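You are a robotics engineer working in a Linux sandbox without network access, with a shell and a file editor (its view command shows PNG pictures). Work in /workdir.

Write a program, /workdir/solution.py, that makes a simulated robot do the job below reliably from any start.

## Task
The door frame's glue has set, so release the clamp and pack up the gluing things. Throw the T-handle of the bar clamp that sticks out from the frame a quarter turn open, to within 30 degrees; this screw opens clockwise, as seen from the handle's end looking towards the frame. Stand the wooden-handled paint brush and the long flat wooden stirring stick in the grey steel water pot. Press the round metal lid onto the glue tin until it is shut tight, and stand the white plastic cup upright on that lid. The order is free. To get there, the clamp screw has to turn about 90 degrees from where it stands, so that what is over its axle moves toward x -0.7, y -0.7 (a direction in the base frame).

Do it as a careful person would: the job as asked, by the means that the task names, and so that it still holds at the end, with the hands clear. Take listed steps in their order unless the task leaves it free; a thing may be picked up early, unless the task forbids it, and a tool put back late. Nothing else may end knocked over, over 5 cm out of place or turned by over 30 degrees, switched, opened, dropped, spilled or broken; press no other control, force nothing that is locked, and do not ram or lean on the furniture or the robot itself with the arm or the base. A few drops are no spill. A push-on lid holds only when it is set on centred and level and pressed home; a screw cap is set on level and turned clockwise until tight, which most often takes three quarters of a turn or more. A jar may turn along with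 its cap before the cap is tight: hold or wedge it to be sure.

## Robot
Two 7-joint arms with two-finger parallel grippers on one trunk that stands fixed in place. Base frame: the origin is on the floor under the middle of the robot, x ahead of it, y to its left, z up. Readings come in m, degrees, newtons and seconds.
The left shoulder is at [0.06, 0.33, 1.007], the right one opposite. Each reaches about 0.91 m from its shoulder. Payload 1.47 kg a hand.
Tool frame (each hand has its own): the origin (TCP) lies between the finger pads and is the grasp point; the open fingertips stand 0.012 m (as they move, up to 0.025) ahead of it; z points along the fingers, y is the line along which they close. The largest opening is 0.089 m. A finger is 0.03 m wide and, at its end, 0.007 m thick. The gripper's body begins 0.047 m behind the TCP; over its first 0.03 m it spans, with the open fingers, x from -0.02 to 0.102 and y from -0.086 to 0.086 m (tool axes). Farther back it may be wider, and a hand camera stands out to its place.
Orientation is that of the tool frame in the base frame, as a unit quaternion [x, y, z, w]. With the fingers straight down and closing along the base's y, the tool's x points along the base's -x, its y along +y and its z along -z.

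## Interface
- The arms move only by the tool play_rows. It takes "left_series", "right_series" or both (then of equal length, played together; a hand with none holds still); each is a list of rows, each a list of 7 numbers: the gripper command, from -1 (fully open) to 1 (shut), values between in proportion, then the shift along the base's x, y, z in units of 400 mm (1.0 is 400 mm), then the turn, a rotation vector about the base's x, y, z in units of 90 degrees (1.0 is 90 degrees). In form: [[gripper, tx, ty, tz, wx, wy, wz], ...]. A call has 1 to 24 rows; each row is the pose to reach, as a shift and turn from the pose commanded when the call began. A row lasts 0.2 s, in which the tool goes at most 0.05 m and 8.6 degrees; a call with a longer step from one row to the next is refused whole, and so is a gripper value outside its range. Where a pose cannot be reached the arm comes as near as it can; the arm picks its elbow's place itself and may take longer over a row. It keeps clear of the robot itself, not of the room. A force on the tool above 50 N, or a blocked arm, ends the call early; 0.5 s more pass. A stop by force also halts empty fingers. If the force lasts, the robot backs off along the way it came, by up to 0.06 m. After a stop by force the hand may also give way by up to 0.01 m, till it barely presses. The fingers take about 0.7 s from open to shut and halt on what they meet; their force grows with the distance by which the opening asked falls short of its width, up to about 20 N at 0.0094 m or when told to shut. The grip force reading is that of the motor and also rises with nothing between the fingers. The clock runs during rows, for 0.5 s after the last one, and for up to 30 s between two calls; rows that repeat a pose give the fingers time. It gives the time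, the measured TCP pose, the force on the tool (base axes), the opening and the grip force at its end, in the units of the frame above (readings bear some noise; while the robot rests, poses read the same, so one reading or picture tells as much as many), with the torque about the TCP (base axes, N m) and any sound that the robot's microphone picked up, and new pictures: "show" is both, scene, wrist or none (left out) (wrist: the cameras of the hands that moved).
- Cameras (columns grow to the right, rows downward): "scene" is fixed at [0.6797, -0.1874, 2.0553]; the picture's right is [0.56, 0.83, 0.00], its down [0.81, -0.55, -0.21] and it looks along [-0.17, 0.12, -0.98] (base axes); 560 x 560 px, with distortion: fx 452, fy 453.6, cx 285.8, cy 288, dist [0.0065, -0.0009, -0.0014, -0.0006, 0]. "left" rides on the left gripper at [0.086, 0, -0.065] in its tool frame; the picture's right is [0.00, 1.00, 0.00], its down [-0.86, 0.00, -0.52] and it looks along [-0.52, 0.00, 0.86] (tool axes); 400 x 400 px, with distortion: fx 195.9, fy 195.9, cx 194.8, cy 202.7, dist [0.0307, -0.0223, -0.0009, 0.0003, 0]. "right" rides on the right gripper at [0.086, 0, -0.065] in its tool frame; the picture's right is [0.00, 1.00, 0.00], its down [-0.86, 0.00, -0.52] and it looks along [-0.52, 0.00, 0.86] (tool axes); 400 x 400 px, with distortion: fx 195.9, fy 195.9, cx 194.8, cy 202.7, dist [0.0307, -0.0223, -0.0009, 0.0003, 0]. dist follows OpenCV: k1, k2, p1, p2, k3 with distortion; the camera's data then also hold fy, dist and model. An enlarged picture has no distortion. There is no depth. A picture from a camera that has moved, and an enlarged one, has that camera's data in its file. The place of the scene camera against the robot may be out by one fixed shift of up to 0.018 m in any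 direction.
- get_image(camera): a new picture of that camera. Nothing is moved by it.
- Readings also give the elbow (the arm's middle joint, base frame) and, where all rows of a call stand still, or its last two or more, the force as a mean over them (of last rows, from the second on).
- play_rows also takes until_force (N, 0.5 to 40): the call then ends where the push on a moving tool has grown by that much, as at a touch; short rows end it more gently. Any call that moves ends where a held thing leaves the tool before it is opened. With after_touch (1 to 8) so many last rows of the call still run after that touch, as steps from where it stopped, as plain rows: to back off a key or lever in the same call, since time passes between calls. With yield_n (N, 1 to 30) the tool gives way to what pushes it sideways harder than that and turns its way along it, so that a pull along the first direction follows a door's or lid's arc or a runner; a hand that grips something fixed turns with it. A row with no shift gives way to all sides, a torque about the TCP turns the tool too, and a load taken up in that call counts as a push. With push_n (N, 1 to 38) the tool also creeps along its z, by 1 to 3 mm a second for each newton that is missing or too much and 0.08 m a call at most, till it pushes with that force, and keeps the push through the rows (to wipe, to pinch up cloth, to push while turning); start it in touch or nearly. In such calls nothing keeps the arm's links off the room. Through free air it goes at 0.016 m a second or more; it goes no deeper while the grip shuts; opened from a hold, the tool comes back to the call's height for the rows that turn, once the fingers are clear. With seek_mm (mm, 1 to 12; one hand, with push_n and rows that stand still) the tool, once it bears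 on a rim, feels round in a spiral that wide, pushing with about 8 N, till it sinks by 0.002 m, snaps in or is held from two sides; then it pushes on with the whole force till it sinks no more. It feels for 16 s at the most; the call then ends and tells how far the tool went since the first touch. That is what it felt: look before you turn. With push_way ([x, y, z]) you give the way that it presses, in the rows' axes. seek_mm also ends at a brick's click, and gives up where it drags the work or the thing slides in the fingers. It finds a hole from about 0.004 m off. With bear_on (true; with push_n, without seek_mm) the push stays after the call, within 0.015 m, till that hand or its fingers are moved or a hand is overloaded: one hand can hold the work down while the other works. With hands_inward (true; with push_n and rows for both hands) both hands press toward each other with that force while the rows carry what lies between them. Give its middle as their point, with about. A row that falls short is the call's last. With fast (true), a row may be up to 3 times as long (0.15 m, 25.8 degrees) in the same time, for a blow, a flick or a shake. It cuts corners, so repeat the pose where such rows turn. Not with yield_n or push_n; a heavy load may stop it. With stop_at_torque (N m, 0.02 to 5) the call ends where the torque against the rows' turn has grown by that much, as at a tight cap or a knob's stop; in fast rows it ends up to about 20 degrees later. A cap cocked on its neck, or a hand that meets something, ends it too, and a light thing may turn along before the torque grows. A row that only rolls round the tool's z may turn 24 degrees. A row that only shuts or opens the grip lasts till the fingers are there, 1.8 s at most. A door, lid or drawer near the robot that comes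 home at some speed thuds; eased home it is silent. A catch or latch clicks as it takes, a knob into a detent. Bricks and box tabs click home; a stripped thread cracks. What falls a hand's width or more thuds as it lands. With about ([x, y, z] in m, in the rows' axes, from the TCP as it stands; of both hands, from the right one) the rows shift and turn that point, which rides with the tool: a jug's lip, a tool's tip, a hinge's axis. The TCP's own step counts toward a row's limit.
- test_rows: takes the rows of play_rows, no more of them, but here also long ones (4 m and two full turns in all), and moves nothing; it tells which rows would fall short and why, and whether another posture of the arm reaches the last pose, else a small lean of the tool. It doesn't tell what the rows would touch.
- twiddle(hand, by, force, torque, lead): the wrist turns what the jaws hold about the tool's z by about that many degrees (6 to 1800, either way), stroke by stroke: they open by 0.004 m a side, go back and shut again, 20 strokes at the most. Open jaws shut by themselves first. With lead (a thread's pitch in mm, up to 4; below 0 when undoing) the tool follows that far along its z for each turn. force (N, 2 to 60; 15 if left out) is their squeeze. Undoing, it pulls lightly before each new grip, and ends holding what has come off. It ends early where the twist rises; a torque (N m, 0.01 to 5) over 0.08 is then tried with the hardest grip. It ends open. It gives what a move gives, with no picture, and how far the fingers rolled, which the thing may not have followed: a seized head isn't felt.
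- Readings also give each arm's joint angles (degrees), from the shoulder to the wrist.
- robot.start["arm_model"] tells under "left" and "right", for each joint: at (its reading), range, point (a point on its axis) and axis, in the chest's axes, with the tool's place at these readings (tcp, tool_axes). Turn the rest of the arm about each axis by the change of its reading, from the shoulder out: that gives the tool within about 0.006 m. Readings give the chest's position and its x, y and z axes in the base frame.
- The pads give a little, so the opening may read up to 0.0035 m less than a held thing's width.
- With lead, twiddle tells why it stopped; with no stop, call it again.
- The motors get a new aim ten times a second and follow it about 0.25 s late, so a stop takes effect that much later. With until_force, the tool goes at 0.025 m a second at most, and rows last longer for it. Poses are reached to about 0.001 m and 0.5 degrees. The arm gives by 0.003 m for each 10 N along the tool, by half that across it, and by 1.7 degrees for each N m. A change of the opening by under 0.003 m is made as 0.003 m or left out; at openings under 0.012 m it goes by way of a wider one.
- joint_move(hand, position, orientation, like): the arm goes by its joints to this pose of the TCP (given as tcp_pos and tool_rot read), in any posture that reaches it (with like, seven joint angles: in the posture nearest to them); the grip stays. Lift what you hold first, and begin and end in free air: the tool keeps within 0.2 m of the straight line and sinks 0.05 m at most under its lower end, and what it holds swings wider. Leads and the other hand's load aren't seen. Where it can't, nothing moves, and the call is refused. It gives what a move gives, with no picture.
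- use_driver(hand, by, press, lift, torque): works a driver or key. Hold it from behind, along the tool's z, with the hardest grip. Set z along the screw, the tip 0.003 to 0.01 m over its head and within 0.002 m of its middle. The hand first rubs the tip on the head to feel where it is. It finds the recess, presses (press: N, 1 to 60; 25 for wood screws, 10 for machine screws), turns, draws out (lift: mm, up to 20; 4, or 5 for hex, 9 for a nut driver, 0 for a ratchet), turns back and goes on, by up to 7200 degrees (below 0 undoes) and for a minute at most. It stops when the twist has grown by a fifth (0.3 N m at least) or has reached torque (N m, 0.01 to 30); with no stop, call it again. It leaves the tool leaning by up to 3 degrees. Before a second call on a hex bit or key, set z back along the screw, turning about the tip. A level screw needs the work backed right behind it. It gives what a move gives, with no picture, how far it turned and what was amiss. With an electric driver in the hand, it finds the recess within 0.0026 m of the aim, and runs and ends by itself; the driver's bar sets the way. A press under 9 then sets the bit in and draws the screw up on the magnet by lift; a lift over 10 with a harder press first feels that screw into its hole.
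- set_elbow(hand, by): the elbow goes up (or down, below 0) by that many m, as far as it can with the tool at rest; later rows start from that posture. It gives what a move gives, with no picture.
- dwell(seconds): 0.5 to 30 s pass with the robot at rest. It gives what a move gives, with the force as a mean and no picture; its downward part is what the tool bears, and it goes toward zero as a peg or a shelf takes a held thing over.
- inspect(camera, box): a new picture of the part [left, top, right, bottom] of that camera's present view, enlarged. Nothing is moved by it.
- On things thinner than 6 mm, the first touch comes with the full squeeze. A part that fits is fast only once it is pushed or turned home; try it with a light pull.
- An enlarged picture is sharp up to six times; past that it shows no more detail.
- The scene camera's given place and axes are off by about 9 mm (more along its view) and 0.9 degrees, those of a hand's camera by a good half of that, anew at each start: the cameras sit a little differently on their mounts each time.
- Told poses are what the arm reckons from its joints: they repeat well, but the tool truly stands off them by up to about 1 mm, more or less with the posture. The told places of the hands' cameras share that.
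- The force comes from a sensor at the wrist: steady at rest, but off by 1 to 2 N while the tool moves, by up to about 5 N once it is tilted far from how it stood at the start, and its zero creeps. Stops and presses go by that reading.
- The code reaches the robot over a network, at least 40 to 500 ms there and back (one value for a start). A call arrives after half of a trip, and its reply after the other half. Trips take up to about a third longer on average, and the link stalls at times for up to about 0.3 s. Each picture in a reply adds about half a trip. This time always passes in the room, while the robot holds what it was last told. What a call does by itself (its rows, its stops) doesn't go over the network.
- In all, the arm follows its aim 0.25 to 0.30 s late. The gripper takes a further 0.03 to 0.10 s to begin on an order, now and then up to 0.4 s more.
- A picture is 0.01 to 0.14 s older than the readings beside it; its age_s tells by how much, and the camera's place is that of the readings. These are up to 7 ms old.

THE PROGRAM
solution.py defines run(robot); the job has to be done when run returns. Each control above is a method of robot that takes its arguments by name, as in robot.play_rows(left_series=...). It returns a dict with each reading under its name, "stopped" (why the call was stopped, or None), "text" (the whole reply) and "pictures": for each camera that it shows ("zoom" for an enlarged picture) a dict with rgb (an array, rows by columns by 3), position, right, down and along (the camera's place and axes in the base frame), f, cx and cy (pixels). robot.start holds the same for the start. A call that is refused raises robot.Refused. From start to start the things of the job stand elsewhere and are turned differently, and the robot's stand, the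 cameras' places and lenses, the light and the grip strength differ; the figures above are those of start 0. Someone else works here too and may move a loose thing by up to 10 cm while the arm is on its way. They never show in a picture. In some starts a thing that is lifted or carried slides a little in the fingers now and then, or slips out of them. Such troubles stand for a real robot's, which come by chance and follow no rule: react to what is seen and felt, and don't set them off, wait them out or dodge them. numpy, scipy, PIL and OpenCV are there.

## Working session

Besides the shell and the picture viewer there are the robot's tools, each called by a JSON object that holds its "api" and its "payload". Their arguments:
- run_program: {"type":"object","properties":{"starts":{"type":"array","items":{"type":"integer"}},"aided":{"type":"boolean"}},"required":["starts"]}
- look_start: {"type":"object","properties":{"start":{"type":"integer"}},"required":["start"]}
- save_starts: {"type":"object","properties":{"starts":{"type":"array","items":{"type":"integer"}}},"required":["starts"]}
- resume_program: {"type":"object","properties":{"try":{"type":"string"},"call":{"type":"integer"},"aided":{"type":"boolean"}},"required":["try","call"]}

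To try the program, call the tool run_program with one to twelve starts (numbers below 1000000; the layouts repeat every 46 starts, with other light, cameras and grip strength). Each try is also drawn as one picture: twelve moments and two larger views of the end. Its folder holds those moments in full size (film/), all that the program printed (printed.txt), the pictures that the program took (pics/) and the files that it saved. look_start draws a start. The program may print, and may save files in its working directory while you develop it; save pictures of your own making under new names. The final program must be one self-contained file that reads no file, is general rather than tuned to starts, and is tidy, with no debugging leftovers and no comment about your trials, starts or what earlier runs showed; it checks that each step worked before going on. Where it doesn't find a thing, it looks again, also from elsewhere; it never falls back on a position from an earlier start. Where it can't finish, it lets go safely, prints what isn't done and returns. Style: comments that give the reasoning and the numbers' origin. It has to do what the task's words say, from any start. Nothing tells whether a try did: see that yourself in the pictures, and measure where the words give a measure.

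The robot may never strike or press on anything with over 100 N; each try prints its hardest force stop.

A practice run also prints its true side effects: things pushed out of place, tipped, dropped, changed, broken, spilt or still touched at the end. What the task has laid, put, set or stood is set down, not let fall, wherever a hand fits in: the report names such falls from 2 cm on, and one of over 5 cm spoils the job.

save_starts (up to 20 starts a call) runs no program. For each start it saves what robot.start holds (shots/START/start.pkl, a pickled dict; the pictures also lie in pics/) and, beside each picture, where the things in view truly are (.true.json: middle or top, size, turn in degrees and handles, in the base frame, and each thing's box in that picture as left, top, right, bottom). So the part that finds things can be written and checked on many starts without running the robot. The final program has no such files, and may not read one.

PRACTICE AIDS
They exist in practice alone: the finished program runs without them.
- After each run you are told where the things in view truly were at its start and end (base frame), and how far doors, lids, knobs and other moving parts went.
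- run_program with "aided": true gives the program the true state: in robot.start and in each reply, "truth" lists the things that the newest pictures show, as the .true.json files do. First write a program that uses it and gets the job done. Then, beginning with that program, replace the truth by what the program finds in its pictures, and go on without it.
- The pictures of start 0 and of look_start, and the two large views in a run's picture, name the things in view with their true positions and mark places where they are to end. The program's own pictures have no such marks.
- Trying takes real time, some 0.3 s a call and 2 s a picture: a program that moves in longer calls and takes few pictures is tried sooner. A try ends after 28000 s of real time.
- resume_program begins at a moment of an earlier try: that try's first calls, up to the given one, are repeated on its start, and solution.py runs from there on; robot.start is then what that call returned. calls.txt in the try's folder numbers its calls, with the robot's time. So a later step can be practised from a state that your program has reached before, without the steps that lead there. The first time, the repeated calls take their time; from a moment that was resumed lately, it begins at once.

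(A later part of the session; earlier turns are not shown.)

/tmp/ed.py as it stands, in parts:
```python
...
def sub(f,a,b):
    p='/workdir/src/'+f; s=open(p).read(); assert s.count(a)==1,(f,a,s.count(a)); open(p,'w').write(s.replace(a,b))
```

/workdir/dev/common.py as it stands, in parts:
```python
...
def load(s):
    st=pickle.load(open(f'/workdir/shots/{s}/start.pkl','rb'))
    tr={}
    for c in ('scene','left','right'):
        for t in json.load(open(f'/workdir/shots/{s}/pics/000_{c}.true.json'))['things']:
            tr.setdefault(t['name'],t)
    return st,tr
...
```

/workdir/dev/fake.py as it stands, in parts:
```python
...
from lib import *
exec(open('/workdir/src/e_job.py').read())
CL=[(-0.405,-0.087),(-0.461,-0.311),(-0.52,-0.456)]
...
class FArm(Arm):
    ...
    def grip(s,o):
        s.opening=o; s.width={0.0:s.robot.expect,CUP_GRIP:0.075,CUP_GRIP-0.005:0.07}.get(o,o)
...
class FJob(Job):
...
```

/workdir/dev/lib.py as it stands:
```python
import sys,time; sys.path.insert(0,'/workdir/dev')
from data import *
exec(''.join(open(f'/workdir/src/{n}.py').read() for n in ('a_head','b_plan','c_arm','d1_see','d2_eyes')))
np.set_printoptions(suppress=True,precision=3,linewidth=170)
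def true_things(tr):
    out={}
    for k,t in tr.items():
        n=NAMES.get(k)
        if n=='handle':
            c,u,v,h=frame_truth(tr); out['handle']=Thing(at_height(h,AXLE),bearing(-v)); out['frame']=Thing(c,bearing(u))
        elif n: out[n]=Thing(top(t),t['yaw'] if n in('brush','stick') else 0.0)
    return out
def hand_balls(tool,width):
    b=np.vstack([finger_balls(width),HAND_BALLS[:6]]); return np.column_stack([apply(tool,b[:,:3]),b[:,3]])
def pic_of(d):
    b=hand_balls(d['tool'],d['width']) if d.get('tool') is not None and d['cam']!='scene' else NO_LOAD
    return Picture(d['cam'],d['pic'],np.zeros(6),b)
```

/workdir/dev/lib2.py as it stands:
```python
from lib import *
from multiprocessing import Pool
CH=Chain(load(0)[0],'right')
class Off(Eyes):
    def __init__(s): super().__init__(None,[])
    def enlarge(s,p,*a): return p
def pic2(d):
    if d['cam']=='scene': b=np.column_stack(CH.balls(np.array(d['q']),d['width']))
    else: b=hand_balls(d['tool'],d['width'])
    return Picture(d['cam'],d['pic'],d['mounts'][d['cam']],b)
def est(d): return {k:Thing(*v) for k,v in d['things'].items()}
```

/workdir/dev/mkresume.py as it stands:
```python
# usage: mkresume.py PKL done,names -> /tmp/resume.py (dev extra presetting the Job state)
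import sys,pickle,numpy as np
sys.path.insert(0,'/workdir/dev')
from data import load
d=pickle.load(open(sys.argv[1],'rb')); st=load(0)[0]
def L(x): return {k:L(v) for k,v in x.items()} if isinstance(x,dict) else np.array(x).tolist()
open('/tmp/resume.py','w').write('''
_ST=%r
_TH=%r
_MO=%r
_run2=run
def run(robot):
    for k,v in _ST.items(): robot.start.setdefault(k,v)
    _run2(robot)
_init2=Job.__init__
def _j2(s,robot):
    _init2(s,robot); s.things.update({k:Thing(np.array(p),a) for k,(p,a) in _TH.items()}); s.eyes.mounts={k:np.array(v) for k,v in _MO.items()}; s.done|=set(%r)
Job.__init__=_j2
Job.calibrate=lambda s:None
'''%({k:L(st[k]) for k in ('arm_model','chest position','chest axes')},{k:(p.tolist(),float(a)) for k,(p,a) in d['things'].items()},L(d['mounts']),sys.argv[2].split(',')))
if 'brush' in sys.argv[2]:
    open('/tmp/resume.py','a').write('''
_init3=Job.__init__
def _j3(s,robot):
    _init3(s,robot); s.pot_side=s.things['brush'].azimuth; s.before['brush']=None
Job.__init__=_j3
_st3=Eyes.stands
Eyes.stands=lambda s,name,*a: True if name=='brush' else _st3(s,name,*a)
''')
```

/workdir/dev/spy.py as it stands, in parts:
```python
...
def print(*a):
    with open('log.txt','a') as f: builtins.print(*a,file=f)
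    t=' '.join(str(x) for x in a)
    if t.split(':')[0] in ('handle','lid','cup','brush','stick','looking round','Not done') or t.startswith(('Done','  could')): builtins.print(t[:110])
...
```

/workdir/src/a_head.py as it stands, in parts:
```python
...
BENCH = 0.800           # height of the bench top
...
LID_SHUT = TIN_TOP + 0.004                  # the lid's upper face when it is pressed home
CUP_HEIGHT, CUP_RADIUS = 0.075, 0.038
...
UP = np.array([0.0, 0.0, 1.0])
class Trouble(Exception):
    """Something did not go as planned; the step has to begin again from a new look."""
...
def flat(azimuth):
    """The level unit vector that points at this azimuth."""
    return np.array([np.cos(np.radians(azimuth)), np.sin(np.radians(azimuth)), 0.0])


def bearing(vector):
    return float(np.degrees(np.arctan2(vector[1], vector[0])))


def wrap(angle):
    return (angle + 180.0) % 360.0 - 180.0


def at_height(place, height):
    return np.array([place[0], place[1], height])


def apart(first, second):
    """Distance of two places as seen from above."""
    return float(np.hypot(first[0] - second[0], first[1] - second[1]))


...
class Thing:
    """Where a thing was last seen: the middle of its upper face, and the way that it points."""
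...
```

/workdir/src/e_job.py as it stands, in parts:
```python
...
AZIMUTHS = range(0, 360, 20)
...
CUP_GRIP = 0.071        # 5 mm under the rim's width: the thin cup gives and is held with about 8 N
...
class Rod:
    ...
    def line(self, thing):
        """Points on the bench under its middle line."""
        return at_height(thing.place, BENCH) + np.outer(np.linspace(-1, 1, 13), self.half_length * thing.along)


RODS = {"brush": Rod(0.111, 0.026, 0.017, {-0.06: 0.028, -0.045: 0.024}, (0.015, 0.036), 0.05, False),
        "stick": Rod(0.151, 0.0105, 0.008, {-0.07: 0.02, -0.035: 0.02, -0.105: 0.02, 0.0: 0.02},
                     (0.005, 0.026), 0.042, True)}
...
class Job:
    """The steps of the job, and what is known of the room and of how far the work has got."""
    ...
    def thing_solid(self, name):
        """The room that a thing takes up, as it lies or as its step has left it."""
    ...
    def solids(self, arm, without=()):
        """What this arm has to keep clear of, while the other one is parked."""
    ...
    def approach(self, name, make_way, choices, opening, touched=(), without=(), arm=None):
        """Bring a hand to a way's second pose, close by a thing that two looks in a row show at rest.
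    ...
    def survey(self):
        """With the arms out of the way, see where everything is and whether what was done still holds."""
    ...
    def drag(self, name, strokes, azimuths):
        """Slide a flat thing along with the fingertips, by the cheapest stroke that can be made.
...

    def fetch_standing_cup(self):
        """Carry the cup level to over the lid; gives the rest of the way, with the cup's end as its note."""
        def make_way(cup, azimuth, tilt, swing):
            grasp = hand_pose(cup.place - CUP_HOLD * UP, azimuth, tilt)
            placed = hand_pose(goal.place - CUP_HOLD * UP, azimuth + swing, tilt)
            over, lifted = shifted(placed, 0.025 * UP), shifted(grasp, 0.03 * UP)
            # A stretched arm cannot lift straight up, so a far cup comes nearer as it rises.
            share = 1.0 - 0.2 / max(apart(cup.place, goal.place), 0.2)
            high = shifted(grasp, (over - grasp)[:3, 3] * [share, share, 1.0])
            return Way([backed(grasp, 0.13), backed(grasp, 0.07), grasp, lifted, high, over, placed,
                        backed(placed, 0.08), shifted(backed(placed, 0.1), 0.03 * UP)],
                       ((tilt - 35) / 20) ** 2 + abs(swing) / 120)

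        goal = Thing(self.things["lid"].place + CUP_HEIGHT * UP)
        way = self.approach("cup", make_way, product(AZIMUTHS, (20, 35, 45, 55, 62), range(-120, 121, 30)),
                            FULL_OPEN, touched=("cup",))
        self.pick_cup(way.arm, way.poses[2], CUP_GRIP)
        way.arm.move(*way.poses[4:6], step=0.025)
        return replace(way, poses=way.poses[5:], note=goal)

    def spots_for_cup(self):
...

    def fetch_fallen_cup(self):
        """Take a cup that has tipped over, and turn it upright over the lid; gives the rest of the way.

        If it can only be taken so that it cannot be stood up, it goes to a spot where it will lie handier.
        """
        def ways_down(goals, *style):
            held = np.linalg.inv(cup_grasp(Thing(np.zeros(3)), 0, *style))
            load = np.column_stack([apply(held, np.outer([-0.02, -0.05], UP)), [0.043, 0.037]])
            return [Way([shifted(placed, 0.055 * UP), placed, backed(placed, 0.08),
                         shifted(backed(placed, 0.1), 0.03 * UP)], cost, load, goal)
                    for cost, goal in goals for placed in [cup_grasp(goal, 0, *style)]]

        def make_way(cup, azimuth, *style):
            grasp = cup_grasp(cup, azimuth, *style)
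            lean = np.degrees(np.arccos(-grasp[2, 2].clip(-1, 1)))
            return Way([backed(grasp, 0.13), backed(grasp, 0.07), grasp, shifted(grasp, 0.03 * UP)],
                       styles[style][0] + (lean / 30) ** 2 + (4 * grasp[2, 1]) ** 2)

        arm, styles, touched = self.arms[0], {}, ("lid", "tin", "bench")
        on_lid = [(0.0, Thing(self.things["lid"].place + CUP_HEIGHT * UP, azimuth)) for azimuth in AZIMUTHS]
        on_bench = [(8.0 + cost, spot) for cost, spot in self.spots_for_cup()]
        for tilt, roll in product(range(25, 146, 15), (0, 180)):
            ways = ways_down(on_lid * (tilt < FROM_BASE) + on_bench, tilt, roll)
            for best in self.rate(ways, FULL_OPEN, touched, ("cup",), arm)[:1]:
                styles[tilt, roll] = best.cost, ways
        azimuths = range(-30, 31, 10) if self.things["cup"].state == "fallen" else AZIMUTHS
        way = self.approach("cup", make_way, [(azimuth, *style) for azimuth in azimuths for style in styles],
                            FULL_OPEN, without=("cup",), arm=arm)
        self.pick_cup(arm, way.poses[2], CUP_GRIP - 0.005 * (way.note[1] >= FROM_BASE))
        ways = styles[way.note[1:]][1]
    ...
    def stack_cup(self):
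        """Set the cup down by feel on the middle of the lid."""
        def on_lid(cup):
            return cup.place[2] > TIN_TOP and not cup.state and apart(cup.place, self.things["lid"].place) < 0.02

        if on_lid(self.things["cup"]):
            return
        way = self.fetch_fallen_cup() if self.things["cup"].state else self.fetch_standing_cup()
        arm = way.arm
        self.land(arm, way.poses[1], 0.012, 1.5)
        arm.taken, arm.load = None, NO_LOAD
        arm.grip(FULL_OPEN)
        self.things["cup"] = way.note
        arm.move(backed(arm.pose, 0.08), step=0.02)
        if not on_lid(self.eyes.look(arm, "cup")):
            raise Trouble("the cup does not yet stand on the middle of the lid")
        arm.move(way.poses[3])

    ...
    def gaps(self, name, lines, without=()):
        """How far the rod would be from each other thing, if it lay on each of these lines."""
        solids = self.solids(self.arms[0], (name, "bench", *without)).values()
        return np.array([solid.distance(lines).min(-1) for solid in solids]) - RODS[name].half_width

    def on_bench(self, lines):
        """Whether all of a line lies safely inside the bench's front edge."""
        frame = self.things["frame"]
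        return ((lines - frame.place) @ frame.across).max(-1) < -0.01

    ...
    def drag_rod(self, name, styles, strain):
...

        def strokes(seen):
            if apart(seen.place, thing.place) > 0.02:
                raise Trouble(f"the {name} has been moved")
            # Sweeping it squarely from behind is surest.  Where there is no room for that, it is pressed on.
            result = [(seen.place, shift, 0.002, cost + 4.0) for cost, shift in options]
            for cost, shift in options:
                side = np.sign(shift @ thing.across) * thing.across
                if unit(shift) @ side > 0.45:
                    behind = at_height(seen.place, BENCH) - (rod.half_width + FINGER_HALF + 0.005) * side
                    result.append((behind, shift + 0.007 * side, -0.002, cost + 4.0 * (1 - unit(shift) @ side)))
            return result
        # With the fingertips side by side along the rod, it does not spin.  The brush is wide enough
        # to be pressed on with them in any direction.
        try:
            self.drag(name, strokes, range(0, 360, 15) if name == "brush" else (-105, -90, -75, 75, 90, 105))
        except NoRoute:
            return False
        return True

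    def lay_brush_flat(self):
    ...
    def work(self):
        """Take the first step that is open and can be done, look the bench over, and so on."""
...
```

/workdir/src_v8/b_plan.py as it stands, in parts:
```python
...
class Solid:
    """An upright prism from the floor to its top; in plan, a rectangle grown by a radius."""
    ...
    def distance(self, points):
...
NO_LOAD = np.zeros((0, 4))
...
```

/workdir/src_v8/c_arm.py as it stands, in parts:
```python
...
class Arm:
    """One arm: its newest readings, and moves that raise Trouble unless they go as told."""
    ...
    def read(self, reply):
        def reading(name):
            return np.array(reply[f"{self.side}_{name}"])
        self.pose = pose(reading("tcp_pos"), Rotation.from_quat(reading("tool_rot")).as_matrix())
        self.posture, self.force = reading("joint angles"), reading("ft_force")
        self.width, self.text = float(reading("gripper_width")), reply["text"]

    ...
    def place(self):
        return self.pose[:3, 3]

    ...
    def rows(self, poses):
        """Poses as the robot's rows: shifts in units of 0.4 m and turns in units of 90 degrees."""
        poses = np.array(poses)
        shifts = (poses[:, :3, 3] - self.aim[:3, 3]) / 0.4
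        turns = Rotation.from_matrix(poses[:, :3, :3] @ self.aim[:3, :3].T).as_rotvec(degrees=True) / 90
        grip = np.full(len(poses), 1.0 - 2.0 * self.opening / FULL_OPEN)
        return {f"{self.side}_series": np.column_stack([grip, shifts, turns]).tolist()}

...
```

```bash
cd /workdir; cat dev/mc3.py; cat > dev/t28.py <<'EOF'
from lib2 import *
R={}
for s in range(46):
    st,tr=load(s); th=true_things(tr)
    for n in('cup','stick','brush','pot','tin','lid'): R.setdefault(n,[]).append(apart(th[n].place,CH.shoulder))
for n in R: print(n,np.percentile(R[n],[0,25,50,75,90,100]).round(2))
EOF
cd dev; python3 t28.py; grep -h "MOVED" ../runs/0{2,3}*/log.txt | wc -l
```

```text
"""Offline planning with a rod lying anywhere, any way round."""
from fake import *
def trial(k):
    s=k%46; rng=np.random.default_rng(k+1000); name="brush"; st,tr=load(s)
    class R: start=st; expect=0.007; swing=0; Refused=KeyError
    R.tr=tr; R.edit=lambda t:None; j=FJob(R); j.log=[]; troubles=[]; j.survey(); arm=j.arms[0]; th=j.things
    th['lid']=Thing(at_height(th['tin'].place,LID_SHUT)); th['cup']=Thing(th['lid'].place+CUP_HEIGHT*UP); j.done|={'handle','lid','cup'}
    while True:
        new=Thing(at_height(j.eyes.region(name)[0]+rng.uniform(-.4,.4,3),ON_EDGE),rng.uniform(0,360)); line=RODS[name].line(new)
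        if j.gaps(name,line).min()>0.005 and j.on_bench(line) and 0.3<apart(new.place,arm.chain.shoulder)<0.8: th[name]=new; break
    info='%s r%.2f az%d gap%.0f'%(name,apart(new.place,arm.chain.shoulder),wrap(new.azimuth-bearing(new.place-arm.chain.shoulder)),1000*j.gaps(name,line).min())
    def attempt(n,*acts):
        if len(troubles)>1: return False
        try:
            for a in acts: a()
            return True
        except Trouble as e: troubles.append(n+':'+str(e)[:30]); j.failed+=j.begun[-1:]; j.arms[0].taken=None; j.arms[0].load=NO_LOAD; return False
    j.attempt=attempt
    with contextlib.redirect_stdout(io.StringIO()): j.work()
    return '%d L%d %s %s %s %s'%(k,s,'ok' if len(j.done)==5 else 'FAIL',info,troubles[:2],' '.join(j.log).replace('r:',''))
if __name__=='__main__':
    from multiprocessing import Pool
    ks=range(int(sys.argv[1]),int(sys.argv[2])) if sys.argv[1]!='k' else [int(a) for a in sys.argv[2:]]
    with Pool(2) as p:
        for r in p.imap(trial,ks): print(r,flush=True)
cup [0.54 0.72 0.76 0.8  0.83 0.85]
stick [0.56 0.68 0.73 0.77 0.78 0.87]
brush [0.39 0.51 0.56 0.61 0.66 0.72]
pot [0.18 0.34 0.42 0.46 0.5  0.6 ]
tin [0.2  0.42 0.48 0.52 0.53 0.59]
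lid [0.4  0.61 0.65 0.65 0.67 0.7 ]
592
```

```bash
cd /workdir; cat > /tmp/e2.py <<'EOF'
exec(open('/tmp/ed.py').read())
sub('e_job.py','''        def strokes(seen):
            if apart(seen.place, thing.place) > 0.02:
                raise Trouble(f"the {name} has been moved")
            # Sweeping it squarely from behind is surest.  Where there is no room for that, it is pressed on.
            result = [(seen.place, shift, 0.002, cost + 4.0) for cost, shift in options]
''','''        def presses(seen, places):
            if apart(seen.place, thing.place) > 0.02:
                raise Trouble(f"the {name} has been moved")
            return [(seen.place + along * seen.along, shift, 0.002, cost + 4.0)
                    for (cost, shift), along in product(options, places)]

        def at_middle(seen):
            # Sweeping it squarely from behind is surest.  Where there is no room for that, it is pressed on.
            result = presses(seen, [0.0])
''')
sub('e_job.py','''        # With the fingertips side by side along the rod, it does not spin.  The brush is wide enough
        # to be pressed on with them in any direction.
        try:
            self.drag(name, strokes, range(0, 360, 15) if name == "brush" else (-105, -90, -75, 75, 90, 105))
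        except NoRoute:
            return False
        return True
''','''
        def at_ends(seen):      # all that can be reached of a rod that lies very far out
            return presses(seen, (0.03 - rod.half_length, rod.half_length - 0.03))

        # With the fingertips side by side along the rod, it does not spin.  Turned by 45 degrees from
        # that they still bear on the stick, and the brush is wide enough for any direction.
        for strokes, skew in ((at_middle, 15), (at_ends, 45)):
            try:
                self.drag(name, strokes, [azimuth for azimuth in range(-180, 180, 15)
                                          if name == "brush" or abs(abs(azimuth) - 90) <= skew])
                return True
            except NoRoute:
                pass
        return False
''')
EOF
python3 /tmp/e2.py; cat > dev/mc5.py <<'EOF'
"""Offline planning with one thing shifted by 5..10 cm."""
from fake import *
NAME=sys.argv[1]
def trial(k):
    s=k%46; rng=np.random.default_rng(k+3000); name=NAME; st,tr=load(s)
    class R: start=st; expect=0.007; swing=0; Refused=KeyError
    R.tr=tr; R.edit=lambda t:None; j=FJob(R); j.log=[]; troubles=[]; j.survey(); arm=j.arms[0]; th=j.things
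    if name!='lid' and name!='tin':
        th['lid']=Thing(at_height(th['tin'].place,LID_SHUT)); j.done|={'lid'}
    j.done|={'handle'}
    if name in('brush','stick','pot'): th['cup']=Thing(th['lid'].place+CUP_HEIGHT*UP); j.done|={'cup'}
    else: j.done|={'brush','stick'}; so=j.thing_solid; j.thing_solid=lambda n: Solid(th[n].place,th[n].place[2],0,th[n].azimuth,(RODS[n].half_length,RODS[n].half_width)) if n in RODS else so(n)
    for _ in range(999):
        new=Thing(th[name].place+rng.uniform(0.05,0.1)*flat(rng.uniform(0,360)),th[name].azimuth+rng.uniform(-20,20))
        if k==1019: new=Thing(np.array([0.968,-0.494,0.808]),55.)
        if name in RODS: line=RODS[name].line(new); gap=j.gaps(name,line).min()
        else: line=at_height(new.place,BENCH)[None]; gap=min(x.distance(line)[0] for x in j.solids(arm,(name,'bench')).values())-j.thing_solid(name).radius
        if gap>0.005 and j.on_bench(line+0.03*th['frame'].across): th[name]=new; break
    info='%s r%.2f az%d gap%.0f'%(name,apart(new.place,arm.chain.shoulder),wrap(new.azimuth-bearing(new.place-arm.chain.shoulder)),1000*gap)
    def attempt(n,*acts):
        if len(troubles)>1: return False
        try:
            for a in acts: a()
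            return True
        except Trouble as e: troubles.append(n+':'+str(e)[:30]); j.failed+=j.begun[-1:]; j.arms[0].taken=None; j.arms[0].load=NO_LOAD; return False
    j.attempt=attempt
    with contextlib.redirect_stdout(io.StringIO()): j.work()
    return '%d L%d %s %s %s %s'%(k,s,'ok' if len(j.done)==5 else 'FAIL',info,troubles[:1],' '.join(j.log).replace('r:',''))
if __name__=='__main__':
    from multiprocessing import Pool
    ks=range(int(sys.argv[2]),int(sys.argv[3])) if sys.argv[2]!='k' else [int(a) for a in sys.argv[3:]]
    with Pool(2) as p:
        for r in p.imap(trial,ks): print(r,flush=True)
EOF
cd dev; export OMP_NUM_THREADS=1; python3 mc5.py stick k 1019; for n in cup stick; do python3 mc5.py $n 0 184 > /tmp/m_$n.txt; echo $n $(grep -c ' ok ' /tmp/m_$n.txt); grep FAIL /tmp/m_$n.txt | cut -c1-150; done
```

```text
1019 L7 ok stick r0.92 az65 gap6 [] DRAG-stick DRAG-stick 17.9(10,-60,55) DRAG-stick 17.7(1,-75,55) DRAG-stick 6.1(9,-75,45) brush 3.5(1,-0.06,15) 1.5(120,) stick 4.1(1,-0.07,15) 0.6(120,)
cup 175
5 L5 FAIL cup r0.90 az20 gap50 ['cup:no way within reach'] 
16 L16 FAIL cup r0.90 az-14 gap31 ['cup:no way within reach'] 
38 L38 FAIL cup r0.59 az-5 gap7 ['cup:no way within reach'] 
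50 L4 FAIL cup r0.68 az-28 gap34 ['cup:no way within reach'] 
62 L16 FAIL cup r0.89 az20 gap36 ['cup:no way within reach'] 
78 L32 FAIL cup r0.69 az-17 gap13 ['cup:no way within reach'] 
109 L17 FAIL cup r0.91 az-7 gap15 ['cup:no way within reach'] 
154 L16 FAIL cup r0.87 az-3 gap18 ['cup:no way within reach'] 
160 L22 FAIL cup r0.89 az3 gap22 ['cup:no way within reach'] 
Still running in the background as job /tmp/bash_jobs.1000/4f78be901694 (pid 13278).
```

```bash
cd /workdir; cat /tmp/bash_jobs.1000/4f78be901694/rc 2>/dev/null; tail -n +12 /tmp/bash_jobs.1000/4f78be901694/stdout; wc -l /tmp/m_stick.txt; pgrep -fa mc5 | head -3; head -c 300 solution.py; grep -c "dev only" solution.py
```

```text
0
stick 183
32 L32 FAIL stick r0.79 az-80 gap59 ['stick:fake: short 0.000 [  -9.   63.'] DRAG-stick DRAG-stick 10.6(1,75,30) brush 1.1(1,-0.06,15) 0.4(220,) DRAG-
184 /tmp/m_stick.txt
"""Release the bar clamp and pack up the gluing things.

The job is done in this order: clamp, lid, cup, brush, stick.  Brush and stick come last because
they stand tall in the pot and would be in the way of the other work; the wide brush goes in first.

Each step looks for its things, plans with a 2
```

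```bash
cd /workdir; cat > dev/why5.py <<'EOF'
import sys; sys.argv=['x','cup']+sys.argv[1:]
import mc5
from mc5 import *
ks=[int(a) for a in sys.argv[2:]]
so0=Job.solids; st0=Job.fetch_standing_cup
def one(k):
    out=[]
    for tag,n in (('general',()),('-frame',('stile','rail')),('-rods',('stick','brush')),('-tin',('tin','lid')),('-all',('stile','rail','stick','brush','tin','lid','pot','bench'))):
        Job.fetch_standing_cup=Job.fetch_fallen_cup
        bg=FJob.begin
        def b(s,*a,n=n,**kw):
            s.solids=lambda arm,without=(): so0(s,arm,tuple(without)+n)
            try: return bg(s,*a,**kw)
            finally: del s.solids
        FJob.begin=b; r=trial(k); FJob.begin=bg
        if ' ok ' in r:
            out.append(tag)
            if not n: out.append(r.split(']')[-1]); break
    return ' '.join(r.split()[:7:1]),out
from multiprocessing import Pool
with Pool(2) as p:
    for r in p.imap(one,ks): print(*r)
EOF
cd dev; OMP_NUM_THREADS=1 timeout 500 python3 why5.py 5 16 38 50 62 78 109 154 160
```

```text
5 L5 ok cup r0.90 az20 gap50 ['-all']
16 L16 FAIL cup r0.90 az-14 gap31 []
38 L38 ok cup r0.59 az-5 gap7 ['general', ' 6.1(100,40,180) 0.1']
50 L4 ok cup r0.68 az-28 gap34 ['-tin', '-all']
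62 L16 ok cup r0.89 az20 gap36 ['-tin', '-all']
78 L32 ok cup r0.69 az-17 gap13 ['-tin', '-all']
109 L17 FAIL cup r0.91 az-7 gap15 []
154 L16 ok cup r0.87 az-3 gap18 ['-tin', '-all']
160 L22 ok cup r0.89 az3 gap22 ['general', ' 5.9(0.0,55,0.0) 0.6']
```

```bash
cd /workdir; cat > /tmp/e2.py <<'EOF'
exec(open('/tmp/ed.py').read())
sub('e_job.py','''    def fetch_standing_cup(self):
        """Carry the cup level to over the lid; gives the rest of the way, with the cup's end as its note."""
''','''    def carry_cup_level(self):
        """Carry a standing cup straight to over the lid.

        Gives the rest of the way with the cup's goal as its note, or None if there is no such way.
        """
''')
sub('e_job.py','''        way = self.approach("cup", make_way, product(AZIMUTHS, (20, 35, 45, 55, 62), range(-120, 121, 30)),
                            FULL_OPEN, touched=("cup",))
''','''        try:
            way = self.approach("cup", make_way, product(AZIMUTHS, (20, 35, 45, 55, 62), range(-120, 121, 30)),
                                FULL_OPEN, touched=("cup",))
        except NoRoute:
            return None
''')
sub('e_job.py','''    def fetch_fallen_cup(self):
        """Take a cup that has tipped over, and turn it upright over the lid; gives the rest of the way.

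        If it can only be taken so that it cannot be stood up, it goes to a spot where it will lie handier.
        """''','''    def carry_cup_turning(self):
        """Take a cup that has tipped over or is hard to get at, and turn it upright over the lid.

        If it can only be taken so that it cannot be stood up, it goes to a spot where it will lie
        handier.  Gives the rest of the way, with the cup's goal as its note.
        """''')
sub('e_job.py','product(range(25, 146, 15), (0, 180))','product(range(10, 146, 15), (0, 180))')
sub('e_job.py','''        way = self.fetch_fallen_cup() if self.things["cup"].state else self.fetch_standing_cup()
''','''        way = None if self.things["cup"].state else self.carry_cup_level()
        way = way or self.carry_cup_turning()
''')
EOF
python3 /tmp/e2.py; cd dev; export OMP_NUM_THREADS=1; timeout 300 python3 mc5.py cup k 5 16 38 50 62 78 109 154 160 | cut -c1-120
cat > dropcup.py <<'EOF'

# dev only: lets the carried cup fall now and then, to see where it lands and whether it is stood up again
_left=[3]; _now=[None]; _rng=[None]; _flip=[True]
_pickc=Job.pick_cup
def _pc(s,arm,grasp,opening):
    if _rng[0] is None: _rng[0]=np.random.default_rng(int(abs(s.things['pot'].place[0])*1e5))
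    state=s.things['cup'].state; _pickc(s,arm,grasp,opening); print('picked',state or 'upright','w',arm.width,'asked',opening)
    if _left[0]>0 and opening==CUP_GRIP: _now[0]=[int(_rng[0].integers(2,14))]
Job.pick_cup=_pc
_play=Arm.play
def _pl(s,poses,retries=3,**o):
    if _now[0] and s.taken and not o:
        k=_now[0][0]
        if k<len(poses) and k<20:
            _now[0]=None; _left[0]-=1; rows=s.rows(poses[:k+2]); key=s.side+'_series'
            for r in rows[key][k:]: r[0]=-1.0
            rep=s.robot.play_rows(**rows); s.read(rep); s.aim=s.pose
            t=s.taken; s.taken=None; s.grip(FULL_OPEN); s.robot.dwell(seconds=1.0); s.robot.get_image(camera='scene'); s.taken=t
            tr=s.robot.raw.get('glue cup')
            print('DROP cup row',k,'hand',s.place.round(2),'->',tr['centre'],tr['tilt'],tr['yaw'])
            raise Trouble('test drop')
        _now[0][0]=max(k-len(poses),0)
    elif not s.taken: _now[0]=None
    return _play(s,poses,retries,**o)
Arm.play=_pl
_init4=Job.__init__
def _j4(s,robot): _init4(s,robot); s.done.add('handle')
Job.__init__=_j4
def _end(s,name): raise SystemExit
Job.stand_in_pot=_end
_run4=run
def run(robot):
    try: _run4(robot)
    except SystemExit: pass
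EOF
cd ..; f=$(ls runs/034_start1018/L*_scene_pic*survey*.pkl | tail -1); echo $f; ls runs/034_start1018/L15*; grep -n "^15[0-9]" runs/034_start1018/calls.txt | head -12; ls runs/034_start407/L17*;  python3 dev/mkresume.py $f handle,lid; cat >> /tmp/resume.py <<'EOF'
def _end(s,name): raise SystemExit
Job.stand_in_pot=_end
_run4=run
def run(robot):
    try: _run4(robot)
    except SystemExit: pass
EOF
python3 dev/build.py dev/spy.py /tmp/resume.py
```

```text
5 L5 FAIL cup r0.90 az20 gap50 ['cup:no way within reach'] 
16 L16 FAIL cup r0.90 az-14 gap31 ['cup:no way within reach'] 
38 L38 ok cup r0.59 az-5 gap7 [] 2.1(140,10,180) 0.1
50 L4 ok cup r0.68 az-28 gap34 [] 2.5(0.0,10,0.0) 0.1
62 L16 FAIL cup r0.89 az20 gap36 ['cup:no way within reach'] 
78 L32 FAIL cup r0.69 az-17 gap13 ['cup:no way within reach'] 
109 L17 FAIL cup r0.91 az-7 gap15 ['cup:no way within reach'] 
154 L16 FAIL cup r0.87 az-3 gap18 ['cup:no way within reach'] 
160 L22 ok cup r0.89 az3 gap22 [] 5.9(0.0,55,0.0) 0.6
runs/034_start1018/L156_scene_picture_survey.pkl
runs/034_start1018/L150_scene__pl_move.pkl
runs/034_start1018/L156_scene_picture_survey.pkl
runs/034_start1018/L157_sceneZ_enlarge_confirm.pkl
runs/034_start1018/L158_sceneZ_enlarge_confirm.pkl
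runs/034_start1018/L159_sceneZ_enlarge_confirm.pkl
150:150 155.3 s get_image
151:151 156.3 s play_rows
152:152 157.8 s play_rows
153:153 159.3 s play_rows
154:154 162.2 s joint_move
155:155 164.1 s joint_move
156:156 164.1 s get_image
157:157 164.6 s inspect
158:158 164.7 s inspect
159:159 164.8 s inspect
runs/034_start407/L175_scene_picture_survey.pkl
runs/034_start407/L176_sceneZ_enlarge_confirm.pkl
runs/034_start407/L177_sceneZ_enlarge_confirm.pkl
runs/034_start407/L178_sceneZ_enlarge_confirm.pkl
runs/034_start407/L179_sceneZ_enlarge_confirm.pkl
```

```bash
cd /workdir; ls; wc -l src/*.py solution.py
```

```text
dev
pics
runs
shots
solution.py
solution_v7.py
solution_v8.py
src
src_v1
src_v2
src_v3
src_v4
src_v5
src_v6
src_v7
src_v8
start0
viz
   148 src/a_head.py
   210 src/b_plan.py
   140 src/c_arm.py
   308 src/d1_see.py
   268 src/d2_eyes.py
   949 src/e_job.py
  2134 solution.py
  4157 total
```

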